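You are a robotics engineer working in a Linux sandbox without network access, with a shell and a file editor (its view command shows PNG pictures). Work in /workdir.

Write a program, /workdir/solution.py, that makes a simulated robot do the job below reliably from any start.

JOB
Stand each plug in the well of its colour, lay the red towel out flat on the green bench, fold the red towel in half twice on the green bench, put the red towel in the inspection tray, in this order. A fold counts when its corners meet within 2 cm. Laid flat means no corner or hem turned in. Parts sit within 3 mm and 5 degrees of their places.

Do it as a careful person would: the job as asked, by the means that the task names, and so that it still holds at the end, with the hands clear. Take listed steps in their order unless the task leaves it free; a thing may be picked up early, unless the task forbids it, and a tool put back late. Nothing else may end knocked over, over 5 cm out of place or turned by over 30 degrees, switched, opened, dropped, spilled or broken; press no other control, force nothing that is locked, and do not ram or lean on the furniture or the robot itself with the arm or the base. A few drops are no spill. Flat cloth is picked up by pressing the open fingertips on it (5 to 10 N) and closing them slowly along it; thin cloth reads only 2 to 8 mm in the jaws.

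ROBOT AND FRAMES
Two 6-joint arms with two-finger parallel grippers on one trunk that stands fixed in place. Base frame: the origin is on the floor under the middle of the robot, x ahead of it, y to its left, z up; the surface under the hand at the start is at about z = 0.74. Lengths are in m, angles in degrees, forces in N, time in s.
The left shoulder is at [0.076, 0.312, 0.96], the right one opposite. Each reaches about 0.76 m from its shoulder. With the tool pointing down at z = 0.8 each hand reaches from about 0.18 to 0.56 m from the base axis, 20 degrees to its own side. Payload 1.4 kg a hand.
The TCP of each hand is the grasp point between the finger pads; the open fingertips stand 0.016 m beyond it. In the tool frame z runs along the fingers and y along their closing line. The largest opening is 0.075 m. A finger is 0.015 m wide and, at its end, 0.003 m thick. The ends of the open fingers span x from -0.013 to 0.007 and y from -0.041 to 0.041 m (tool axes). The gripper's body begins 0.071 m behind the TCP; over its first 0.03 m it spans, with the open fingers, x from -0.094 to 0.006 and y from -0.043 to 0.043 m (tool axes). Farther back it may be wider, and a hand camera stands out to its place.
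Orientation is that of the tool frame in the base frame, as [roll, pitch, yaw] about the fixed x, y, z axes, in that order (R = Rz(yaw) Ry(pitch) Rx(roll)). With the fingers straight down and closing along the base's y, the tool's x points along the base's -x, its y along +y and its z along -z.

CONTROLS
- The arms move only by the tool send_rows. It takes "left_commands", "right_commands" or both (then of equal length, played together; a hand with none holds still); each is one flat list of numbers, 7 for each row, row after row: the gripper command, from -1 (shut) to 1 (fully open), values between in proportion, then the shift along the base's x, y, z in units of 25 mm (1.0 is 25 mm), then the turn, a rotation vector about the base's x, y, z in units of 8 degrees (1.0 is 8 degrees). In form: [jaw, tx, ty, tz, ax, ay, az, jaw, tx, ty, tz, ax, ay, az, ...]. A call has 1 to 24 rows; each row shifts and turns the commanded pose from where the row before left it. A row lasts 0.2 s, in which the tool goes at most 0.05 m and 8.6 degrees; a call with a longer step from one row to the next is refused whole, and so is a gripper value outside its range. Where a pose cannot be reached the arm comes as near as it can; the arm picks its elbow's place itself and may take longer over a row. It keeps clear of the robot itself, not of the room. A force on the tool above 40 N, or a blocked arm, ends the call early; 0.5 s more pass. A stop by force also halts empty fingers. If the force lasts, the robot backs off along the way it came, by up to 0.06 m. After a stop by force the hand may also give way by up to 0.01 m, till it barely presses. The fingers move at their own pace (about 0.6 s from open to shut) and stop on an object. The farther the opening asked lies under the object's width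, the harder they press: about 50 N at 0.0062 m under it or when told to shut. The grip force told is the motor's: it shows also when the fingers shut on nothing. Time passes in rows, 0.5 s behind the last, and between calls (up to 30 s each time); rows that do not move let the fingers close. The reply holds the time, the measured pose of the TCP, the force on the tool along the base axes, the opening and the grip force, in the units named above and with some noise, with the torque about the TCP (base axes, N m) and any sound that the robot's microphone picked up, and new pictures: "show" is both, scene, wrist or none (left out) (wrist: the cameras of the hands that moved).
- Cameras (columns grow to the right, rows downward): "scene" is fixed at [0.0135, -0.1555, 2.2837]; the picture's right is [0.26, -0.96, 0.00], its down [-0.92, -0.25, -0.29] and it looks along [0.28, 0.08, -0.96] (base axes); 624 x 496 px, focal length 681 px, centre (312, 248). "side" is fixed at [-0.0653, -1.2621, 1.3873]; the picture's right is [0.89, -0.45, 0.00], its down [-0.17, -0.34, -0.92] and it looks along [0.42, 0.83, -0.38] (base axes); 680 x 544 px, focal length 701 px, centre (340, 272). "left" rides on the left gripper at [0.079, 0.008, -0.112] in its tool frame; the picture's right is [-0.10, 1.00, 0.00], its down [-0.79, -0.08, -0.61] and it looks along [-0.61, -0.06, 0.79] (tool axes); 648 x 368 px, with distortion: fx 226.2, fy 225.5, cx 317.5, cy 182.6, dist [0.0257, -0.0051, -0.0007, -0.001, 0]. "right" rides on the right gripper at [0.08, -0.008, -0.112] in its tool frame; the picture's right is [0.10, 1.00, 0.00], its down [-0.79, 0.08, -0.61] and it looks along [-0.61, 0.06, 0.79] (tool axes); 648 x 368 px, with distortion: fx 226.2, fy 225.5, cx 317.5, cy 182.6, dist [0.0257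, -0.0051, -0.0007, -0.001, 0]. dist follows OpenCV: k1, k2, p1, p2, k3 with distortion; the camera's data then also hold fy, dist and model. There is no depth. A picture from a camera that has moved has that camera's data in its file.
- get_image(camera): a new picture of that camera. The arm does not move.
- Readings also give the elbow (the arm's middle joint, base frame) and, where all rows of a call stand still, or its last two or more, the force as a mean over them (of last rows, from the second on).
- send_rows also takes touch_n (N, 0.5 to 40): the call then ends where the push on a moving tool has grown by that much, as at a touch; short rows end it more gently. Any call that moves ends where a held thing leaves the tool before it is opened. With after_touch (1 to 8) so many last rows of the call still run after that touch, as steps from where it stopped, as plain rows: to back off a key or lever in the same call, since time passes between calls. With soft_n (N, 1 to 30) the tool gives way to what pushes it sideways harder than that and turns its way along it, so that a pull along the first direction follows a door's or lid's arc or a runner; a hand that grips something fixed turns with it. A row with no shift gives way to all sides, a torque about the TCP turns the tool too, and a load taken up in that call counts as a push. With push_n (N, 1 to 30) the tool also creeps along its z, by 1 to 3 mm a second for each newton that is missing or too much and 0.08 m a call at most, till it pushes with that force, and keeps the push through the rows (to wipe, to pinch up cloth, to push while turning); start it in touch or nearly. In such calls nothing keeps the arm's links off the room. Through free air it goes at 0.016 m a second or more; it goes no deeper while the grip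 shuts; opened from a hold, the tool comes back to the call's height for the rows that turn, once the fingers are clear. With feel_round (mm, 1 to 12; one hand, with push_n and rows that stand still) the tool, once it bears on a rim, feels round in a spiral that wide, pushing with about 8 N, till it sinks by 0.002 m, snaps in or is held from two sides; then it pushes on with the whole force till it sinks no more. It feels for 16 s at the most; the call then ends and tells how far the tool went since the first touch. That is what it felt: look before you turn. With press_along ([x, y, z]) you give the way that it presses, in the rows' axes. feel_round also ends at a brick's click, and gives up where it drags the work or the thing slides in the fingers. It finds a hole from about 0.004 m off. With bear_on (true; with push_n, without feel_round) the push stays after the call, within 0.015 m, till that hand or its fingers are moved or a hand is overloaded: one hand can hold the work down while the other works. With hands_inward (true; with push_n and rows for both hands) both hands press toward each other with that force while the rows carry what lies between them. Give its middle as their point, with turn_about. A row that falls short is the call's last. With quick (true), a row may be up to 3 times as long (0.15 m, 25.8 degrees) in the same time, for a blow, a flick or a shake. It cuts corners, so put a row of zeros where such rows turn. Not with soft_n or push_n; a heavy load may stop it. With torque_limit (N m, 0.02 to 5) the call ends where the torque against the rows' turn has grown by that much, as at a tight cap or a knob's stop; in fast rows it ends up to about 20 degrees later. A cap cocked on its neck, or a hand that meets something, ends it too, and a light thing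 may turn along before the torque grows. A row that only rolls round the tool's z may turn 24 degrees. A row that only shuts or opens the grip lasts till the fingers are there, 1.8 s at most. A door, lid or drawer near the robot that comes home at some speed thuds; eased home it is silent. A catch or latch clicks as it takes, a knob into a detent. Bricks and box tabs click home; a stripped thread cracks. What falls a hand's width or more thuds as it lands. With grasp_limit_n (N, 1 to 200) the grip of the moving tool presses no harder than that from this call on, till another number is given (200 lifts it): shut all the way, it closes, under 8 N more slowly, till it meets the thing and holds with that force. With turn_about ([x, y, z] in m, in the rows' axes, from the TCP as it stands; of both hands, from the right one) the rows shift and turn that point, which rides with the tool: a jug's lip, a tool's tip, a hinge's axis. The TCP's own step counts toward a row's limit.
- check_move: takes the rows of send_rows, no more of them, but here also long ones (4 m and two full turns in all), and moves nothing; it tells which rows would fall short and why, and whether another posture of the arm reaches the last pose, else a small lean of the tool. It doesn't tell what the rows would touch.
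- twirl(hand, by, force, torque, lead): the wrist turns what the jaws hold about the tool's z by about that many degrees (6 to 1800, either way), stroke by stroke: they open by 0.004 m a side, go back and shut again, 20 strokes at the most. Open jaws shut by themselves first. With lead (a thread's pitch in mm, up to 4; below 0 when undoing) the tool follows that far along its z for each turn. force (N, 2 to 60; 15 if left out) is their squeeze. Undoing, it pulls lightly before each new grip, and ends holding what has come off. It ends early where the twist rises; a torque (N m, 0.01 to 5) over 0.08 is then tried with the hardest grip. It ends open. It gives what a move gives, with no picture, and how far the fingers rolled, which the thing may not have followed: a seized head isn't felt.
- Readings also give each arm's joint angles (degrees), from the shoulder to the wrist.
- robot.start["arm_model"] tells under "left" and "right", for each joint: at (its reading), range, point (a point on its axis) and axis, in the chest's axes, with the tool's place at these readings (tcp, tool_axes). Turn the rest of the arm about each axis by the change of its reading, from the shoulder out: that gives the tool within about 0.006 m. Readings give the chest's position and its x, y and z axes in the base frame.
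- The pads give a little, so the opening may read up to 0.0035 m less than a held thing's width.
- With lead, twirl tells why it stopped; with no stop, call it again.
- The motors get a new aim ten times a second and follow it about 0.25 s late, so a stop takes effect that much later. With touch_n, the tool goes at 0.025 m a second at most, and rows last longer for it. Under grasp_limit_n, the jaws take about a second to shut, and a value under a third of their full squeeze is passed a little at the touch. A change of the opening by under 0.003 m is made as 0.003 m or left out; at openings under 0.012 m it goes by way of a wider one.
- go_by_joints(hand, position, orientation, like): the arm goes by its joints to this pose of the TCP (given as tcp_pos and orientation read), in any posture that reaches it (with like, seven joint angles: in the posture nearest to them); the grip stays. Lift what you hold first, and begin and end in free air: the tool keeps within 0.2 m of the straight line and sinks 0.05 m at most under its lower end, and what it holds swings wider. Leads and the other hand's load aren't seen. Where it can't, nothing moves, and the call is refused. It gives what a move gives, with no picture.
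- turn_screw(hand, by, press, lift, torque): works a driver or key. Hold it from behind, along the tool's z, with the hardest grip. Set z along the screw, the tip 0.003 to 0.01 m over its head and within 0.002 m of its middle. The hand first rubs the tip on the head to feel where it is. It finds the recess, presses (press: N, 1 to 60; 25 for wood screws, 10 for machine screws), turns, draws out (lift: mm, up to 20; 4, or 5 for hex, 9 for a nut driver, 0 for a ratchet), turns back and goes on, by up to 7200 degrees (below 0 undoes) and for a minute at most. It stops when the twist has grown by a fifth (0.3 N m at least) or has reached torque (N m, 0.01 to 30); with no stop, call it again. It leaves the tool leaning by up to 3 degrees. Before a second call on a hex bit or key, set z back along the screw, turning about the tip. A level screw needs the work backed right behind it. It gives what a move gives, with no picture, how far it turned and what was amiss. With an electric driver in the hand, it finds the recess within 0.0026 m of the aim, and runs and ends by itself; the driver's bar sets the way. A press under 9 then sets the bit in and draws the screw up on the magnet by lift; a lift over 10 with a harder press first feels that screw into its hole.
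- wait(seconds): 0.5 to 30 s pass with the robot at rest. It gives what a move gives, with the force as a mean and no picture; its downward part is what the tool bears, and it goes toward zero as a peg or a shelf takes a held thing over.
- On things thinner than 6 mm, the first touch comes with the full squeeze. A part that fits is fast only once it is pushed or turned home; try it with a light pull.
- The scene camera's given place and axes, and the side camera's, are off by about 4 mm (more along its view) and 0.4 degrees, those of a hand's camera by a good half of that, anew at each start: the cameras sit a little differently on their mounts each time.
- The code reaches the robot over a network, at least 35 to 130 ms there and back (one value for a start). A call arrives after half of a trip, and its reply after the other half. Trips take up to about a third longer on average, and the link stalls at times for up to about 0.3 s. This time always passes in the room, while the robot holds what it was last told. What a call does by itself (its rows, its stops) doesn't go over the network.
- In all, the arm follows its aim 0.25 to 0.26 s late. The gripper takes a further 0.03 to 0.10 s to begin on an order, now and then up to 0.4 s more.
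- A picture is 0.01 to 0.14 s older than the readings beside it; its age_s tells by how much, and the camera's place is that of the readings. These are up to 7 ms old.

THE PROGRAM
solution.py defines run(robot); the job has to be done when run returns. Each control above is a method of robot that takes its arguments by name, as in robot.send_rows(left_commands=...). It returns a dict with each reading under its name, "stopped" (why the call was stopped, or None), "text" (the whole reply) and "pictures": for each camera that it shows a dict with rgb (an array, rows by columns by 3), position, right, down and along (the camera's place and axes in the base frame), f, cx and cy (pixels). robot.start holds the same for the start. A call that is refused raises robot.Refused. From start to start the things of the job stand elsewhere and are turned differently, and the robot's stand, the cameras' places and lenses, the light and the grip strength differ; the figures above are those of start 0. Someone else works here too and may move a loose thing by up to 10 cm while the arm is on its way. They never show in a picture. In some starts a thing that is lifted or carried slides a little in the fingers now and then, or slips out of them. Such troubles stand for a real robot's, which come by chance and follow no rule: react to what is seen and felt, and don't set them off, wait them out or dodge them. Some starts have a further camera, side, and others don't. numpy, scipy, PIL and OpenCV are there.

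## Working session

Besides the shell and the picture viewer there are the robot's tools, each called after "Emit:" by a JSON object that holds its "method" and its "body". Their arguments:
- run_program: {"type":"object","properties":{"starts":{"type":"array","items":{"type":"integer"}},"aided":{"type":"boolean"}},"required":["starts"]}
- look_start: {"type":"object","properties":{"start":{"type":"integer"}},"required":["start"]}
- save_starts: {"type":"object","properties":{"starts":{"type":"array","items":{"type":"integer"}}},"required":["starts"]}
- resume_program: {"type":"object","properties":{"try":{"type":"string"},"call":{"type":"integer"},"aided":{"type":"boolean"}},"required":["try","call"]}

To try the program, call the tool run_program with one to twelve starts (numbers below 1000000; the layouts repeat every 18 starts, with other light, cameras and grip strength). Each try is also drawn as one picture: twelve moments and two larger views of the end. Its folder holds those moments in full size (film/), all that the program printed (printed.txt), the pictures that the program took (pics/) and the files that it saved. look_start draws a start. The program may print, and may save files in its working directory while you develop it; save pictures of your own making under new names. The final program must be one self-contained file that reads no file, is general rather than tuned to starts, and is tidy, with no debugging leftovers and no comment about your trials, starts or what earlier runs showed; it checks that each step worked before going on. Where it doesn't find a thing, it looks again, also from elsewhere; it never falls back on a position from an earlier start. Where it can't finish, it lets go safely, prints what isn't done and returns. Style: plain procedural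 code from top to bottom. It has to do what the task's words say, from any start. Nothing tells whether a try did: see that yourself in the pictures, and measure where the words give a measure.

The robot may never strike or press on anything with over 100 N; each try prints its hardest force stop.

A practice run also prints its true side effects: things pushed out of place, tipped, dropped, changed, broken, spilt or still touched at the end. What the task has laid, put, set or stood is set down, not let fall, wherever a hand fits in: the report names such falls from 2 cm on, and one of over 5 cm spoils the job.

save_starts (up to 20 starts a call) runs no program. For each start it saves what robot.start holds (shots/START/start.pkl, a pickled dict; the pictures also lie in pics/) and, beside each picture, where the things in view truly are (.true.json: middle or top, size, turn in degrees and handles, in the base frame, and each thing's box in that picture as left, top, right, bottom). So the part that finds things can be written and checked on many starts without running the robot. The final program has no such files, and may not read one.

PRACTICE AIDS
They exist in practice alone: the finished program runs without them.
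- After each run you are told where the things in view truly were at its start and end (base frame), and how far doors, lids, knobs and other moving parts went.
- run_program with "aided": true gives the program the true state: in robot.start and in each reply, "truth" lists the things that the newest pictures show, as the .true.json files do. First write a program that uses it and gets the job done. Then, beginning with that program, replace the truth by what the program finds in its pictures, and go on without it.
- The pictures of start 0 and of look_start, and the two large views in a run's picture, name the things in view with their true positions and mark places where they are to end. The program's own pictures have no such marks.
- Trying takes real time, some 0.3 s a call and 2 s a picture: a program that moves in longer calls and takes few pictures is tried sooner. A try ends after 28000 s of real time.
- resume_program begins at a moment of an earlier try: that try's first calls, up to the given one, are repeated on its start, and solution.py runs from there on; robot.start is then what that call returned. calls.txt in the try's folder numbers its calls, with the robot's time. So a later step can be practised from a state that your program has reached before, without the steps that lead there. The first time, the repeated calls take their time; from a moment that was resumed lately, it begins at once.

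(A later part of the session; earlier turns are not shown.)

View /workdir/dev/a.png

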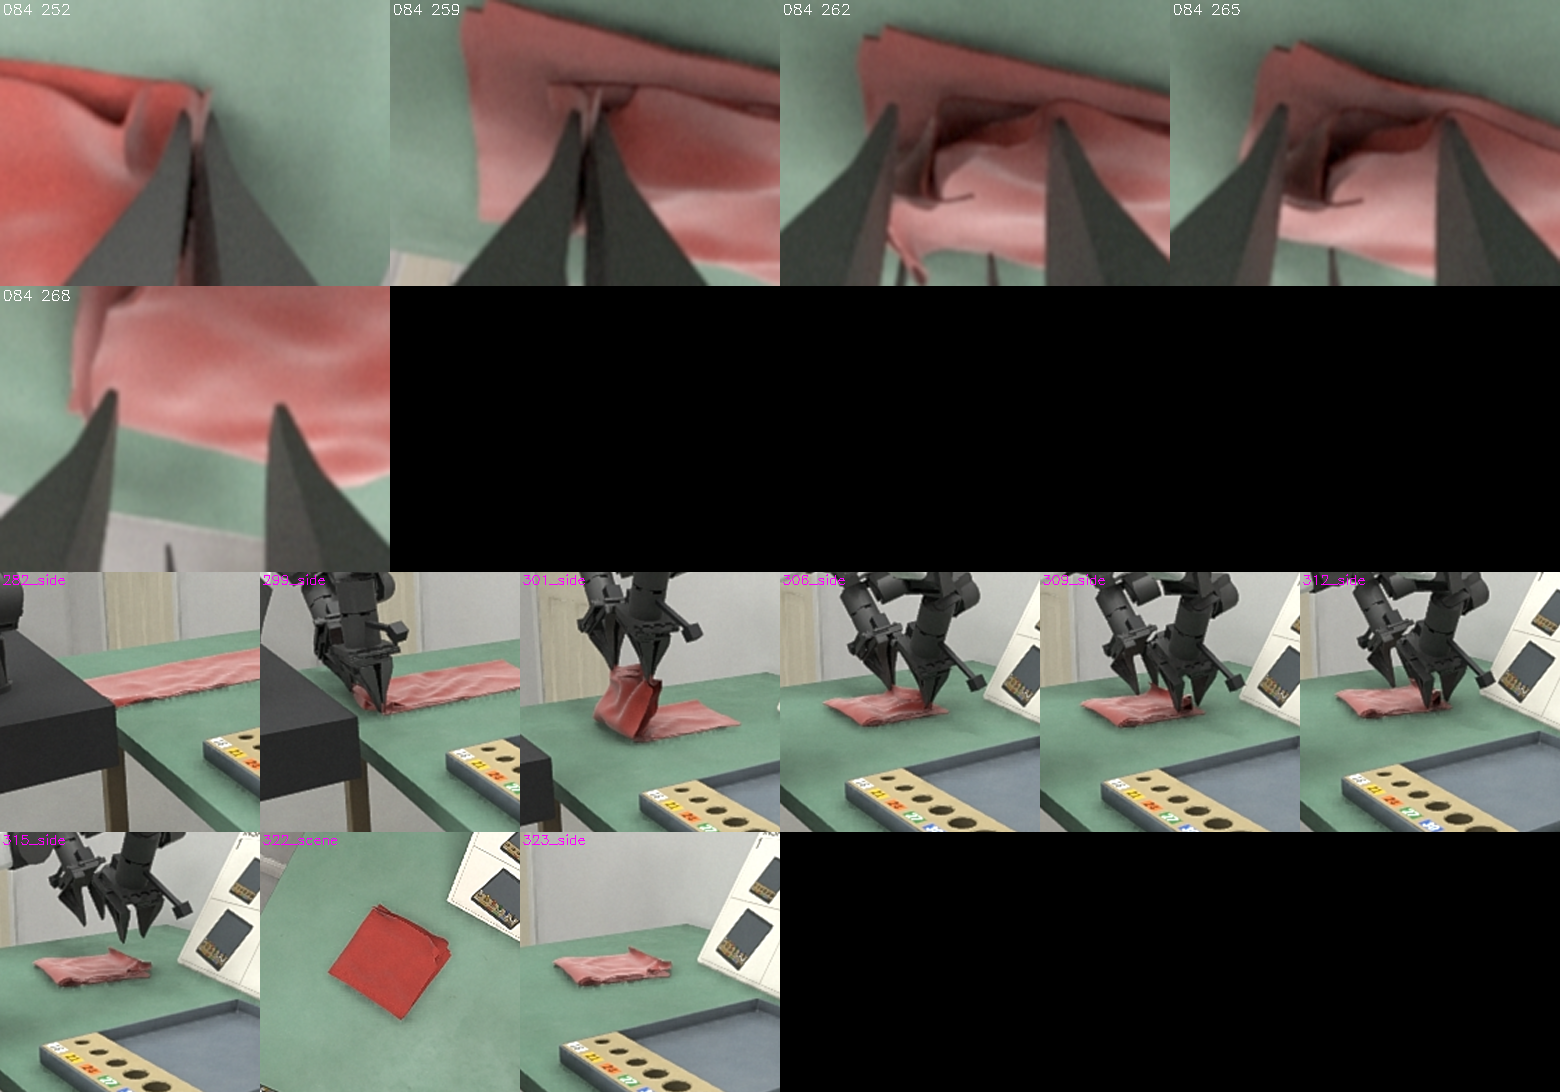

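```bash
cd /workdir; ls; ls src dev | head -150; wc -l src/*; cat dev/t22_body.py
```

```text
__pycache__
dev
old
pics
runs
shots
solution.py
src
start0
dev:
76_G_version.py
76_pleat_version.py
_all.py
a.png
all_body.py
b.png
base0.py
batch_tail.py
bb.sh
build.sh
call.txt
call14.txt
call41.txt
call5.txt
call6.txt
devtools.py
ends.py
exp_cal.py
exp_now.py
exp_p1.py
exp_p2.py
exp_p3.py
exp_t1.py
exp_t2.py
exp_t3.py
exp_t4.py
exp_t5.py
f2.py
fit0.py
fit1.py
fit2.py
fit3.py
fit4.py
fit5.py
fit6.py
fit7.py
fit8.py
fits.pkl
fl.py
go.sh
last.sh
lays.py
lib.py
lk.py
mk2.py
mk3.py
mkset.py
multi.py
n.sh
nn.sh
obs.pkl
pics.py
q.sh
queue.txt
queue_first.txt
resume.txt
scenes0.png
scenes1.png
scenes2.png
set.pkl
set2.pkl
set3.pkl
src_0950
src_1005
src_1120
src_1200
src_1335
src_sweep
t1.py
t10.py
t10_body.py
t11.py
t11_body.py
t12.py
t12_body.py
t13.py
t13_body.py
t14.py
t14_body.py
t15.py
t15_body.py
t16.py
t16_body.py
t17.py
t17_body.py
t18.py
t19.py
t2.py
t20.py
t20_body.py
t21.py
t21_body.py
t22.py
t22_body.py
t23.py
t24.py
t25.py
t26.py
t27.py
t28.py
t29.py
t3.py
t30.py
t31.py
t32.py
t33.py
t34.py
t35.py
t36.py
t37.py
t38.py
t39.py
t3_body.py
t4.py
t40.py
t41.py
t42.py
t43.py
t44.py
t45.py
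t46.py
t47.py
t48_body.py
t49_body.py
t4_body.py
t5.py
t50.py
t51.py
t52.py
t5_body.py
t6.py
t60.py
t61.py
t62.py
t63.py
t64.py
t6_body.py
t7.py
t7_body.py
t8.py
t8_body.py
t9.py
t9_body.py
tl.sh
towel_exp.py
tw.py
two.sh
v.sh
variants.py
    77 src/00_head.py
   136 src/10_geometry.py
   102 src/20_arm.py
   205 src/30_views.py
   225 src/40_motion.py
   199 src/50_calibrate.py
   181 src/55_handles.py
   121 src/60_plugs.py
   283 src/62_plug_moves.py
   218 src/70_cloth_moves.py
   152 src/72_outline.py
   194 src/74_spread.py
   177 src/75_slide.py
   189 src/76_fold.py
    49 src/90_run.py
  2508 total
Z=Record(opening=0.050, depth=0.036, inset=0.016, squeeze=25, dip=0.05, creep=0.5, tilt=0, low=0.014, ahead=0.0, wide=0.04, tray=False, rows=2, shots=True, hem_lean=0, slack=0.003, out=30,
         turn=False, hem='right', top=0.10, stroke=0.045, hover=0.009, back=0.0, fold_leans=(22,30,38,46,-15,-30))
def end_holds(job,around,hand,corner,goal,side,leans):
    way=unit(goal-corner); pin=corner+Z.depth*way+Z.inset*side
    spot=Record(point=pin-Z.opening/2*way,closing=heading(way),opening=Z.opening,cost=0.0,pin=pin,side=side,end=goal-(Z.depth-Z.ahead)*way+(Z.inset+Z.slack/2)*side)
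    holds=[Record(**{**vars(h),'axes':dipped(h.axes,way,Z.dip),'lean':lean}) for lean in leans for h in pinch_holds(job,around,hand,[spot],[lean])]
    for h in holds:
        land=rotation(np.cross(EZ,way)*np.radians(Z.tilt))@tool_axes(h.yaw,np.radians(Z.out),heading(side))
        h.keys=[(at_height(pin+share*(h.end-pin),z),rotation(rotation_vector(land@h.axes.T)*t)@h.axes) for share,z,t in ((0.02,0.03,0),(0.2,0.8*Z.top,0.4),(0.5,Z.top,0.7),(0.8,0.7*Z.top,1),(0.96,Z.low+0.015,1),(1,Z.low,1))]
    return holds
def plan_flip(job,towel):
    around=surroundings(job); near,right,far,left=sides_of(towel); across=np.cross(EZ,near.inward)
    choices=[end_holds(job,around,hand,near.tip+s*near.span/2*across,far.tip+s*far.span/2*np.cross(far.inward,EZ),-s*across,(Z.hem_lean,) if hand==Z.hem else Z.fold_leans) for hand,s in zip(HANDS,(1,-1))]
    plans=[]
    for holds in itertools.product(*choices):
        gap=arm_gap(*[arm_balls(job,h.hand,motor_joints(job,h.hand,*hold_pose(h)),h.opening) for h in holds])
        if gap>0.006: plans.append(Record(cost=sum(h.cost for h in holds)+4*ramp(gap,0.025,0.006),gap=gap,holds=holds,way=near.inward,keys={h.hand:h.keys for h in holds},starts={h.hand:hold_pose(h) for h in holds}))
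    for plan in sorted(plans,key=lambda p:p.cost)[:8]:
        plan.paths=tip_paths(job,plan.keys,plan.starts)
        if plan.paths:
            note('PLAN',plan.cost,plan.gap,[(h.point,round(np.degrees(wrapped(h.yaw))),h.lean,h.end) for h in plan.holds],[plan.paths[h][-1][1][:,2] for h in HANDS])
            return plan
    note('NOPLAN',len(plans),[len(c) for c in choices])
def shot(job,tag,hand=None):
    if Z.shots:
        if hand: hand_view(job,hand)
        side_shot(job,True); towel_truth(job,tag)
    note('  at',[(tip(job,h),job.reply[h+'_grip_width']) for h in HANDS])
def flip(job,towel):
    plan=plan_flip(job,towel); h=Z.hem
    poses = approach(job, towel, plan.starts, Z.opening)
    creeps = {hold.hand: Z.creep * direction(hold.closing) for hold in plan.holds}
    press(job, poses, FIRM_PUSH); rub(job, creeps, 0.0, Z.squeeze)
    shot(job,'pinch',h); n=len(plan.paths[h])
    pursue(job,{k:p[:n//2] for k,p in plan.paths.items()},speed=0.10,rest=1); side_shot(job,True); towel_truth(job,'top')
    pursue(job,{k:p[n//2:-1] for k,p in plan.paths.items()},speed=0.10,rest=1)
    for _ in range(2): move(job,{k:p[-1:] for k,p in plan.paths.items()},speed=0.06,rest=1)
    shot(job,'laid',h); job.plan=plan; checkpoint(job,'l'); release(job,plan)
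def release(job,plan):
    h=Z.hem; steps=np.linspace(0,Z.wide,Z.rows+1)[1:]
    for k in HANDS: job.arms[k].opening=Z.wide
    send(job,{k:[[2*w/FULL_OPEN-1,*job.frame@(plan.way*Z.back*Z.wide/Z.rows)/0.025,0,0,0] for w in steps] for k in HANDS}); shot(job,'opened',h)
    if Z.stroke:
        ends={k:pose(job,k) for k in HANDS}
        move(job,{k:[(p+(Z.hover-tip(job,k)[2])*EZ+d*plan.way,a) for d in (0,Z.stroke)] for k,(p,a) in ends.items()},speed=0.05); shot(job,'stroked',h)
    ends={k:pose(job,k) for k in HANDS}
    move(job,{k:[(p+up*EZ,a) for up in (0.01,0.07)] for k,(p,a) in ends.items()},speed=0.06); shot(job,'risen',h)
def run(robot):
    job,args=resume(robot)
    DEV.force=True
    for a in args:
        if "=" in a: exec(a,globals())
    note('Z',vars(Z))
    if Z.turn: towel=find_towel(job); slide(job,towel,plan_turn(job,towel)); let_go(job)
    if 'landed' in args: release(job,job.plan)
    else: towel=find_towel(job); has_shape(towel,1); checkpoint(job,'h'); flip(job,towel)
    let_go(job); towel=find_towel(job); has_shape(towel,2); checkpoint(job,'q')
    if Z.tray: note('RESULT',fold_and_put_away(job,4))
```

```bash
cd /workdir; cat src/70_cloth_moves.py; cat src/76_fold.py
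```

```text
# ---------------------------------------------------------------- handling cloth

def wrapped(angle):
    return (angle + np.pi) % (2 * np.pi) - np.pi


def tip(job, hand):
    place, axes = pose(job, hand)
    return place + TIP * axes[:, 2]


def tool_yaw(axes):
    return heading(axes[:, 1]) - np.pi / 2


def ground_place(point, axes):
    """Where the TCP is when the lowest part of the fingertips is at this point."""
    return point - axes @ [np.interp(axes[2, 0], [-0.15, 0.15], [0.006, -0.010]), 0, TIP]


def elbow_is_bent(q, axes):
    """A straight arm reads forces badly; the less the hand leans, the more easily it can bend the elbow by leaning."""
    return np.degrees(q[2]) > np.interp(-axes[2, 2], [0.3, 0.75, 1.0], [34, 48, 58])


def pinch_holds(job, around, hand, spots, leans=(0, 12, 24, 36, 46, 54, -15, -30)):
    """Ways for a hand to pinch cloth, the best first. Each spot gives a point, the heading that the jaws close along,
    their opening and a cost."""
    holds = []
    on_bench = [spot for spot in spots
                if np.all((np.abs(spot.point) + np.abs(direction(spot.closing)) * spot.opening / 2)[:2] < BENCH_HALF - 0.004)]
    for spot, side in itertools.product(on_bench, (-90, 90)):
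        yaw, ways = spot.closing + np.radians(side), []
        for lean in leans:
            axes = tool_axes(yaw, np.radians(lean))
            place = ground_place(spot.point + 0.003 * EZ, axes)
            cost = pose_cost(job, around, hand, place, axes) + (lean / 18) ** 2 + spot.cost
            cost += 5 * (not elbow_is_bent(motor_joints(job, hand, place + 0.03 * EZ, axes), axes))
            ways.append(Record(**{**vars(spot), "cost": cost}, hand=hand, yaw=yaw, axes=axes))
        holds.append(min(ways, key=lambda way: way.cost))
    return sorted((hold for hold in holds if hold.cost < np.inf), key=lambda hold: hold.cost)


def corner_holds(job, around, hand, corner):
    """Ways to pinch the very tip of a corner: one finger pins it, the other sweeps it up from the bench."""
    spots = []
    for turn in np.radians([0, -22, 22, -45, 45]):
        closing = direction(heading(corner.inward) + turn)
        spots.append(Record(point=corner.tip + 0.023 * corner.inward + (0.007 * abs(turn) - 0.015) * closing,
                            closing=heading(closing), opening=0.030, cost=(turn / 0.6) ** 2, corner=corner))
    return pinch_holds(job, around, hand, spots)


def dipped(axes, inward, dip):
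    """These axes, tipped so that the outer finger is the lower one; or the inner finger, if the dip is negative."""
    return rotation(np.cross(inward, EZ) * dip) @ axes


def press(job, poses, push):
    """Bring the fingertips of one hand or of both from close above to these poses, and press them down."""
    above = {hand: [(place + 0.02 * EZ, axes)] for hand, (place, axes) in poses.items()}
    move(job, above, speed=0.08, rest=1)
    for hand in poses:
        settle(job, hand, *above[hand][0])
    move(job, {hand: [(place + 0.001 * EZ, axes)] for hand, (place, axes) in poses.items()}, speed=0.04, touch_n=TOUCH)
    send(job, {hand: [[jaw(job, hand), 0, 0, 0, 0, 0, 0]] * 4 for hand in poses}, push_n=push, press_along=[0, 0, -1])


def rub(job, creeps, opening, squeeze=FULL_SQUEEZE):
    """Close or open the jaws slowly while the fingertips press on the cloth; each hand creeps with them by so much
    for each unit that they close."""
    for hand in creeps:
        job.arms[hand].opening, job.arms[hand].least_width = opening, -1.0
    for _ in range(4):
        now = max(job.reply[hand + "_grip_width"] for hand in creeps)
        widths = np.r_[np.arange(now, max(opening, 0.0125), 0.012 if opening > now else -0.006), [opening] * (1 if opening > now else 3)]
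        rows = {hand: [[2 * width / FULL_OPEN - 1, *job.frame @ creep * -opened / 0.025, 0, 0, 0]
                       for width, opened in zip(widths[1:], np.diff(widths))] for hand, creep in creeps.items()}
        if send(job, rows, push_n=FIRM_PUSH, press_along=[0, 0, -1], grasp_limit_n=squeeze) or now < 0.0125:
            break
    [state(job, hand, "pinched", tip(job, hand)) for hand in creeps]  #DEV


def rise(job, hands, by):
    move(job, {hand: [(pose(job, hand)[0] + by * EZ, pose(job, hand)[1])] for hand in hands}, speed=0.05, rest=1)


def pinch(job, hand, place, axes, creep):
    """Pinch up some cloth firmly. True if the hand has some."""
    press(job, {hand: (place, axes)}, FIRM_PUSH)
    rub(job, {hand: creep}, 0.0)
    rise(job, [hand], 0.015)
    job.arms[hand].least_width = CLOTH_LEAST / 2 if job.reply[hand + "_grip_width"] > CLOTH_LEAST else -1.0
    return is_holding(job, hand)


def take_corner(job, hold, top_first=False):
    """Look at the place of a hold from close by, as it may have moved, and pinch it; after a miss, a little farther in.
    With both fingers on the cloth, they take only the top one of two corners."""
    hand, corner, offset, closing = hold.hand, Record(**vars(hold.corner)), hold.point - hold.corner.tip, direction(hold.closing)
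    tries = [(0.019, 0.030, 0.0)] * top_first + [(farther, 0.030 + farther / 2, 0.04) for farther in (0.0, 0.003, 0.008, 0.015)]
    for attempt, (farther, opening, dip) in enumerate(tries):
        axes = dipped(hold.axes, closing, dip)
        place = ground_place(corner.tip + offset + farther * corner.inward, axes)
        job.arms[hand].opening = opening
        travel(job, hand, place + 0.07 * EZ, axes, height=0.06 if attempt else 0.10, rest=1)
        view = hand_view(job, hand)
        moved = corner_shift(view, corner)
        note("corner moved", moved)  #DEV
        if moved is None:
            return False
        corner.tip = corner.tip + moved
        if pinch(job, hand, place + moved - at_height(drift(job, hand, view), 0.0), axes, 0.6 * closing):
            hold.point = corner.tip + offset + farther * corner.inward
            return True
    return False


def body_height(job, hand, q):
    """How far the arm and the hand, but for its fingers, stay above the bench."""
    middles, radii = arm_balls(job, hand, q, 0.01)
    return (middles[:, 2] - radii)[10:].min()


def eased(job, hand, point, axes):
    """The pose with the fingertips at this point, leant from these axes no more than the arm's reach asks; or None."""
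    across = np.cross(direction(heading(point - arm_base(job, hand))), EZ)
    leans = [across * lean for lean in range(-72, 125, 4)] + [job.frame[1] * lean for lean in range(4, 45, 4)]
    for lean in sorted(leans, key=length):
        leant = rotation(np.radians(lean)) @ axes
        q = motor_joints(job, hand, point - TIP * leant[:, 2], leant)
        if slack(q) > 4 and elbow_is_bent(q, leant) and room(job, hand, q, 0.01) > 0.008 and body_height(job, hand, q) > 0.012:
            return point - TIP * leant[:, 2], leant
    return None


def upright(job, hand, point, yaw=None):
    """A key for tip_paths: the fingers point down at this point, and are turned as near to a yaw as the wrist allows."""
    out = heading(point - arm_base(job, hand))
    return np.asarray(point, float), tool_axes(out if yaw is None else out + np.clip(wrapped(yaw - out), -1.9, 1.9))


def arms_meet(job, joints):
    """Whether two arms with shut jaws come too close while they go in step through these joint angles."""
    return len(joints) == 2 and any(arm_gap(*(arm_balls(job, hand, q, 0.01) for hand, q in zip(joints, qs))) < 0.003
                                    for qs in zip(*joints.values()))


def tip_paths(job, keys, starts=None):
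    """Poses that lead the fingertips of hands in step and in straight lines through keys (a point and the wanted axes);
    None if that cannot be done."""
    stops = {}
    for hand in keys:
        poses = [starts[hand] if starts else pose(job, hand)] + [eased(job, hand, *key) for key in keys[hand]]
        if any(stop is None for stop in poses):
            return None
        stops[hand] = np.array([np.r_[place + TIP * axes[:, 2], motor_joints(job, hand, place, axes)] for place, axes in poses])
    if arms_meet(job, {hand: rows[1:, 3:] for hand, rows in stops.items()}):
        return None
    spans = np.max([np.maximum(length(steps[:, :3]) / 0.029, np.abs(steps[:, 3:]).max(1) / 0.13)
                    for steps in (np.diff(rows, axis=0) for rows in stops.values())], 0)
    paths = {hand: [eased(job, hand, row[:3], true_pose(job, hand, row[3:])[1])
                    for a, b, span in zip(rows, rows[1:], spans) for row in np.linspace(a, b, 2 + int(span))[1:]]
             for hand, rows in stops.items()}
    if any(step is None for path in paths.values() for step in path):
        return None
    return None if arms_meet(job, {hand: [motor_joints(job, hand, *step) for step in paths[hand]] for hand in paths}) else paths


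def pursue(job, paths, **options):
    """Lead hands along paths. Cloth that settles in the jaws stops the call as if it were lost; go on from there."""
    for _ in range(5):
        if move(job, paths, **options) or "left the tool" not in job.reply["stopped"]:
            return
        done = np.argmin(np.sum([[length(place - pose(job, hand)[0]) for place, _ in paths[hand]] for hand in paths], 0))
        paths = {hand: path[done:] for hand, path in paths.items()}


def lead(job, keys, **options):
    paths = tip_paths(job, keys)
    if paths is None:
        raise Trouble("the towel cannot be led that way")
    pursue(job, paths, **options)


def set_down(job):
    """Let go of the towel well inside the bench, where it cannot slide off the edge."""
    tips = {hand: tip(job, hand) for hand in HANDS if is_holding(job, hand)}
    inward = max([-0.15 - point[0] for point in tips.values()] + [0.0])
    paths = inward and tip_paths(job, {hand: [(at_height(point + inward * EX, max(point[2], 0.08)), pose(job, hand)[1])]
                                       for hand, point in tips.items()})
    try:
        if paths:
            pursue(job, paths, speed=0.10)
        let_go(job)
    except Slipped:
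        set_down(job)


def let_go(job, hands=HANDS):
    """Lower what the hands hold to the bench, open the jaws gently and rise clear of the cloth."""
    for hand in hands:
        if is_holding(job, hand) and tip(job, hand)[2] > 0.06:
            go_vertically(job, hand, 0.05)
    shut = [hand for hand in hands if job.reply[hand + "_grip_width"] < 0.015]
    if shut:
        set_jaws(job, shut, 0.03, rows=3)
    for hand in hands:
        if tip(job, hand)[2] < 0.09:
            go_vertically(job, hand, 0.10)


def go_vertically(job, hand, height):
    place, axes = pose(job, hand)
    goal = at_height(tip(job, hand), height)
    move(job, tip_paths(job, {hand: [(goal, axes)]}) or {hand: [(goal - TIP * axes[:, 2], axes)]}, speed=0.08)


# ---------------------------------------------------------------- folding the towel and putting it away

# For each fold and for the way into the tray: how wide the jaws begin, their squeeze, the least and the most that
# they read with all layers flat between them, and how far inside the edge the pleat is taken.
PLEATS = (Record(opening=0.042, squeeze=25, least=0.0012, most=0.02, inset=0.014, shift=0.002, slack=0.002, lean=0, creep=0.0, dip=0.0),
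          Record(opening=0.044, squeeze=25, least=0.0027, most=0.008, inset=0.013, shift=0.001, slack=0.004, lean=0, creep=0.0, dip=0.0),
          Record(opening=0.056, squeeze=200, least=0.003, most=0.03, inset=0.014, along=False, short=0.026, high=0.08, low=0.018, creep=0.5, dip=0.08, slack=0.0))
LAY_TILT = np.radians(46)


def pleat_holds(job, around, hand, point, closing, pleat, least_lean=0, facing=None):
    """Ways to pinch up a pleat across a line through a point, with all leans that will do."""
    spot = Record(point=point, closing=heading(closing), facing=heading(closing if facing is None else facing), opening=pleat.opening, cost=0.0)
    holds = [hold for lean in (0, 12, 22, 30, 38, 46, 54) if lean >= least_lean for hold in pinch_holds(job, around, hand, [spot], [lean])]
    return [Record(**{**vars(hold), "axes": dipped(hold.axes, closing, pleat.dip)}) for hold in holds]


def hold_pose(hold):
    return ground_place(hold.point, hold.axes), hold.axes


def carry_keys(holds, way, stops, tilt, slack):
    """Keys that lift a pleat to the first stop's height, turn it square to a way, and lead its middle through the stops.
    The fingers tilt to point back along the way. Two hands leave some slack between them."""
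    turned = rotation(EZ * wrapped(2 * (heading(way) - holds[0].facing)) / 2)
    tips = [hold_pose(hold)[0] + TIP * hold.axes[:, 2] for hold in holds]
    middle, keys = np.mean(tips, 0), {}
    for hold, point in zip(holds, tips):
        aside = at_height(point - middle - slack / 2 * unit(point - middle), 0.0)
        keys[hold.hand] = [(at_height(middle + aside, height), hold.axes) for height in (0.04, stops[0][2])]
        keys[hold.hand] += [(stop + turned @ aside, rotation(np.cross(EZ, way) * tilt) @ turned @ hold.axes) for stop in stops]
    return keys


def best_carry(job, choices, way, stops, tilt=0.0, slack=0.0):
    """The best plan to lead a pleat through stops, from choices of holds for one hand or for both; or None."""
    plans = []
    for holds in choices:
        keys = carry_keys(holds, way, stops, tilt, slack)
        strain = sum(ramp(reach(job, hand, point - TIP * axes[:, 2], axes), 6, -30) for hand in keys for point, axes in keys[hand][1::2])
        balls = [arm_balls(job, hold.hand, motor_joints(job, hold.hand, *hold_pose(hold)), hold.opening) for hold in holds]
        gap = arm_gap(*balls) if len(balls) == 2 else 1.0
        if gap > 0.008:
            plans.append(Record(cost=sum(hold.cost for hold in holds) + 6 * strain + 4 * ramp(gap, 0.025, 0.008),
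                                holds=holds, way=way, keys=keys, starts={hold.hand: hold_pose(hold) for hold in holds}))
    for plan in sorted(plans, key=lambda plan: plan.cost)[:40]:
        plan.paths = tip_paths(job, plan.keys, plan.starts)
        if plan.paths:
            return plan
    return None


def take_pleats(job, towel, plan, pleat):
    """Pinch up the pleats of a plan gently, which keeps their layers in place. If a pleat lacks a layer or has jammed,
    they are smoothed out again. True if the pleats are held."""
    poses = approach(job, towel, plan.starts, pleat.opening)
    if not poses:
        return False
    creeps = {hold.hand: pleat.creep * direction(hold.closing) for hold in plan.holds}
    press(job, poses, FIRM_PUSH)
    rub(job, creeps, 0.0, pleat.squeeze)
    side_shot(job, True); towel_truth(job, "pleat"); [job.robot.get_image(camera=hand) for hand in poses if DEV.wrist]  #DEV
    if pleat.least < job.reply["right_grip_width"] < pleat.most and all(job.reply[hand + "_grip_width"] > 0.0012 for hand in poses):
        return True
    rub(job, creeps, pleat.opening)
    return False


def carry(job, plan, smooth=None):
    """Lift the pleats that the hands hold, lead them along a plan's paths and let go."""
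    hands, across = list(plan.paths), np.cross(EZ, direction(plan.holds[0].closing))
    offsets = {hand: (pose(job, hand)[0] - plan.starts[hand][0]) @ across * across for hand in hands}
    heights = np.array([place[2] + TIP * axes[2, 2] for place, axes in plan.paths[hands[0]]])
    tops = np.flatnonzero((heights[:-1] > heights.max() - 0.002) & (np.diff(heights) < -0.002)) + 1
    for part, rest in zip(map(slice, [0, *tops], [*tops, None]), [5] * len(tops) + [1]):
        pursue(job, {hand: [(place + offsets[hand], axes) for place, axes in plan.paths[hand][part]] for hand in hands}, speed=0.08, rest=rest)
        [state(job, hand, "  carried", tip(job, hand), np.degrees(np.arcsin(pose(job, hand)[1][:, 2] @ plan.way))) for hand in hands]  #DEV
        side_shot(job, True); towel_truth(job, "carried")  #DEV
    if smooth:
        send(job, {hand: [[jaw(job, hand), 0, 0, 0, 0, 0, 0]] * 5 for hand in hands}, push_n=FIRM_PUSH, press_along=[0, 0, -1])
        rub(job, dict.fromkeys(hands, -smooth.creep * plan.way), smooth.opening + 0.01)
        return go_vertically(job, hands[0], 0.07)
    set_jaws(job, hands, 0.016, rows=2)
    ends = {hand: pose(job, hand) for hand in hands}
    move(job, {hand: [(place + 0.02 * plan.way + up * EZ, axes) for up in (0.012, 0.07)] for hand, (place, axes) in ends.items()}, speed=0.06)


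def fold_sides(towel, folds):
    """The two sides whose middles the next fold joins, the left one first."""
    sides = sides_of(towel)
    first = 1 if folds == 0 or sides[1].span + sides[3].span > sides[0].span + sides[2].span else 0
    return sorted(sides[first::2], key=lambda side: side.inward[1])


def plan_fold(job, towel, folds, pleat=None):
    """Both hands lift the towel by the line of the fold, so that it hangs in half, and lay it down toward the robot."""
    around, pleat, sides = surroundings(job), pleat or PLEATS[folds], fold_sides(towel, folds)
    ahead = unit(np.cross(sides[0].tip - sides[1].tip, EZ))
    choices = list(itertools.product(*(pleat_holds(job, around, hand, side.tip + pleat.inset * side.inward + pleat.shift * ahead, ahead, pleat)
                                       for hand, side in zip(HANDS, sides))))
    end = np.array([max(between_arms(job)[0] + 0.255, -0.29), towel_home(job)[1], 0.0])
    depth, run = (TOWEL_SIDE - pleat.opening) / 2 + 0.006, min(lay_lane(job, TOWEL_SIDE)[0][0] - end[0], 0.32)
    ways = ([at_height(end + to_go * EX, height) for to_go, height in
             ((run - less, depth + 0.03), (run - less, depth + 0.001), (0.135, depth - 0.018), (0.035, 0.022), (0.0, 0.012))] for less in (0.0, 0.04, 0.08))
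    return next(filter(None, (best_carry(job, choices, -EX, stops, LAY_TILT, pleat.slack) for stops in ways)), None)


def plan_turn(job, towel):
    """Plan to turn the half towel so that its long sides lie to the left and the right, with the hems at the right."""
    ends = fold_sides(towel, 0)
    points = {hand: end.tip + 0.06 * end.inward for hand, end in zip(HANDS, ends)}
    square, middle = wrapped(np.pi / 2 - heading(ends[0].tip - ends[1].tip)), (ends[0].tip + ends[1].tip) / 2
    plans = (plan_slide(job, points, middle, [(towel_home(job) + 0.008 * EX, square - turn)]) for turn in np.radians([90, 75, 60]))
    return next(filter(None, plans), None)


def plan_entry(job, towel):
    """Plan to bring the folded towel beside the tray, with its last fold, the near side, toward that."""
    near, _, far, _ = sides_of(towel)
    way = rotation(EZ * job.rack[2]) @ -EY
    entry = in_rack(job.rack, [TRAY_AHEAD, TRAY_HALF + 0.07, 0.0]) - TOWEL_SIDE / 4 * way
    middle, turn = (near.tip + far.tip) / 2, wrapped(heading(-way) - heading(near.inward))
    plans = [plan_slide(job, {hand: middle}, middle, [(entry - 0.03 * way, turn), (entry, turn)]) for hand in HANDS]
    return min(filter(None, plans), key=lambda plan: plan.cost, default=None)


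def plan_tray(job, towel):
    """One hand takes the folded edge that faces the tray, and draws the towel in over the rim."""
    around, pleat, side = surroundings(job), PLEATS[2], sides_of(towel)[1]
    way, depth = rotation(EZ * job.rack[2]) @ -EY, 2 * (towel.middle - side.tip) @ side.inward
    end = in_rack(job.rack, [TRAY_AHEAD, 0.0, 0.0]) + (depth / 2 - pleat.short) * way
    stops = [at_height(end - back * way, z) for back, z in ((0.22, pleat.high), (0.10, pleat.high), (0.03, 0.045), (0.0, 0.028), (0.0, pleat.low))]
    closing = np.cross(EZ, side.inward) if pleat.along else side.inward
    choices = [[hold] for hand in HANDS for hold in pleat_holds(job, around, hand, side.tip + pleat.inset * side.inward, closing, pleat, 0, side.inward)]
    return best_carry(job, choices, way, stops, np.radians(30))


def is_in_tray(job, towel):
    local = (towel.outline - in_rack(job.rack, [TRAY_AHEAD, 0.0, 0.0])) @ rotation(EZ * job.rack[2])
    return np.abs(local).max() < TRAY_HALF + 0.004


def fold(job, towel, folds, attempt):
    pleat = PLEATS[folds]
    plan = plan_fold(job, towel, folds, pleat)
    note("FOLD", folds, plan and (plan.cost, [(h.point, round(np.degrees(wrapped(h.yaw))), round(np.degrees(np.arccos(min(1, -h.axes[2, 2]))))) for h in plan.holds]))  #DEV
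    if plan is None:
        raise Trouble("the towel cannot be folded where it lies")
    if not take_pleats(job, towel, plan, pleat):
        return False
    carry(job, plan)
    return True


def draw_into_tray(job, towel):
    plan = plan_tray(job, towel)
    if plan is None:
        raise Trouble("the towel cannot be drawn into the tray from where it lies")
    if not take_pleats(job, towel, plan, PLEATS[2]):
        return False
    carry(job, plan)
    return True


def fold_and_put_away(job, first=0):
    """From flat, go through the steps for as long as the towel keeps the shape that it should have. True if it ends in the tray."""
    steps = [(0, lambda towel: fold(job, towel, 0, attempt)),
             (1, lambda towel: slide(job, towel, plan_turn(job, towel))),
             (1, lambda towel: fold(job, towel, 1, attempt)),
             (2, lambda towel: slide(job, towel, plan_entry(job, towel))),
             (2, lambda towel: draw_into_tray(job, towel))]
    for index, (folds, step) in list(enumerate(steps))[first:DEV.last]:
        for attempt in range(4):
            towel = find_towel(job)
            checkpoint(job, "f%d" % index)  #DEV
            if folds and not has_shape(towel, folds) and not (DEV.force and about_right(towel, folds)):
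                return False
            done = step(towel)
            let_go(job)
            if done:
                break
        else:
            return False
    towel = find_towel(job)
    checkpoint(job, "end")  #DEV
    note("IN TRAY", is_in_tray(job, towel), (towel.middle - in_rack(job.rack, [TRAY_AHEAD, 0.0, 0.0])) * 1000)  #DEV
    return (has_shape(towel, 2) and is_in_tray(job, towel)) or DEV.force
```

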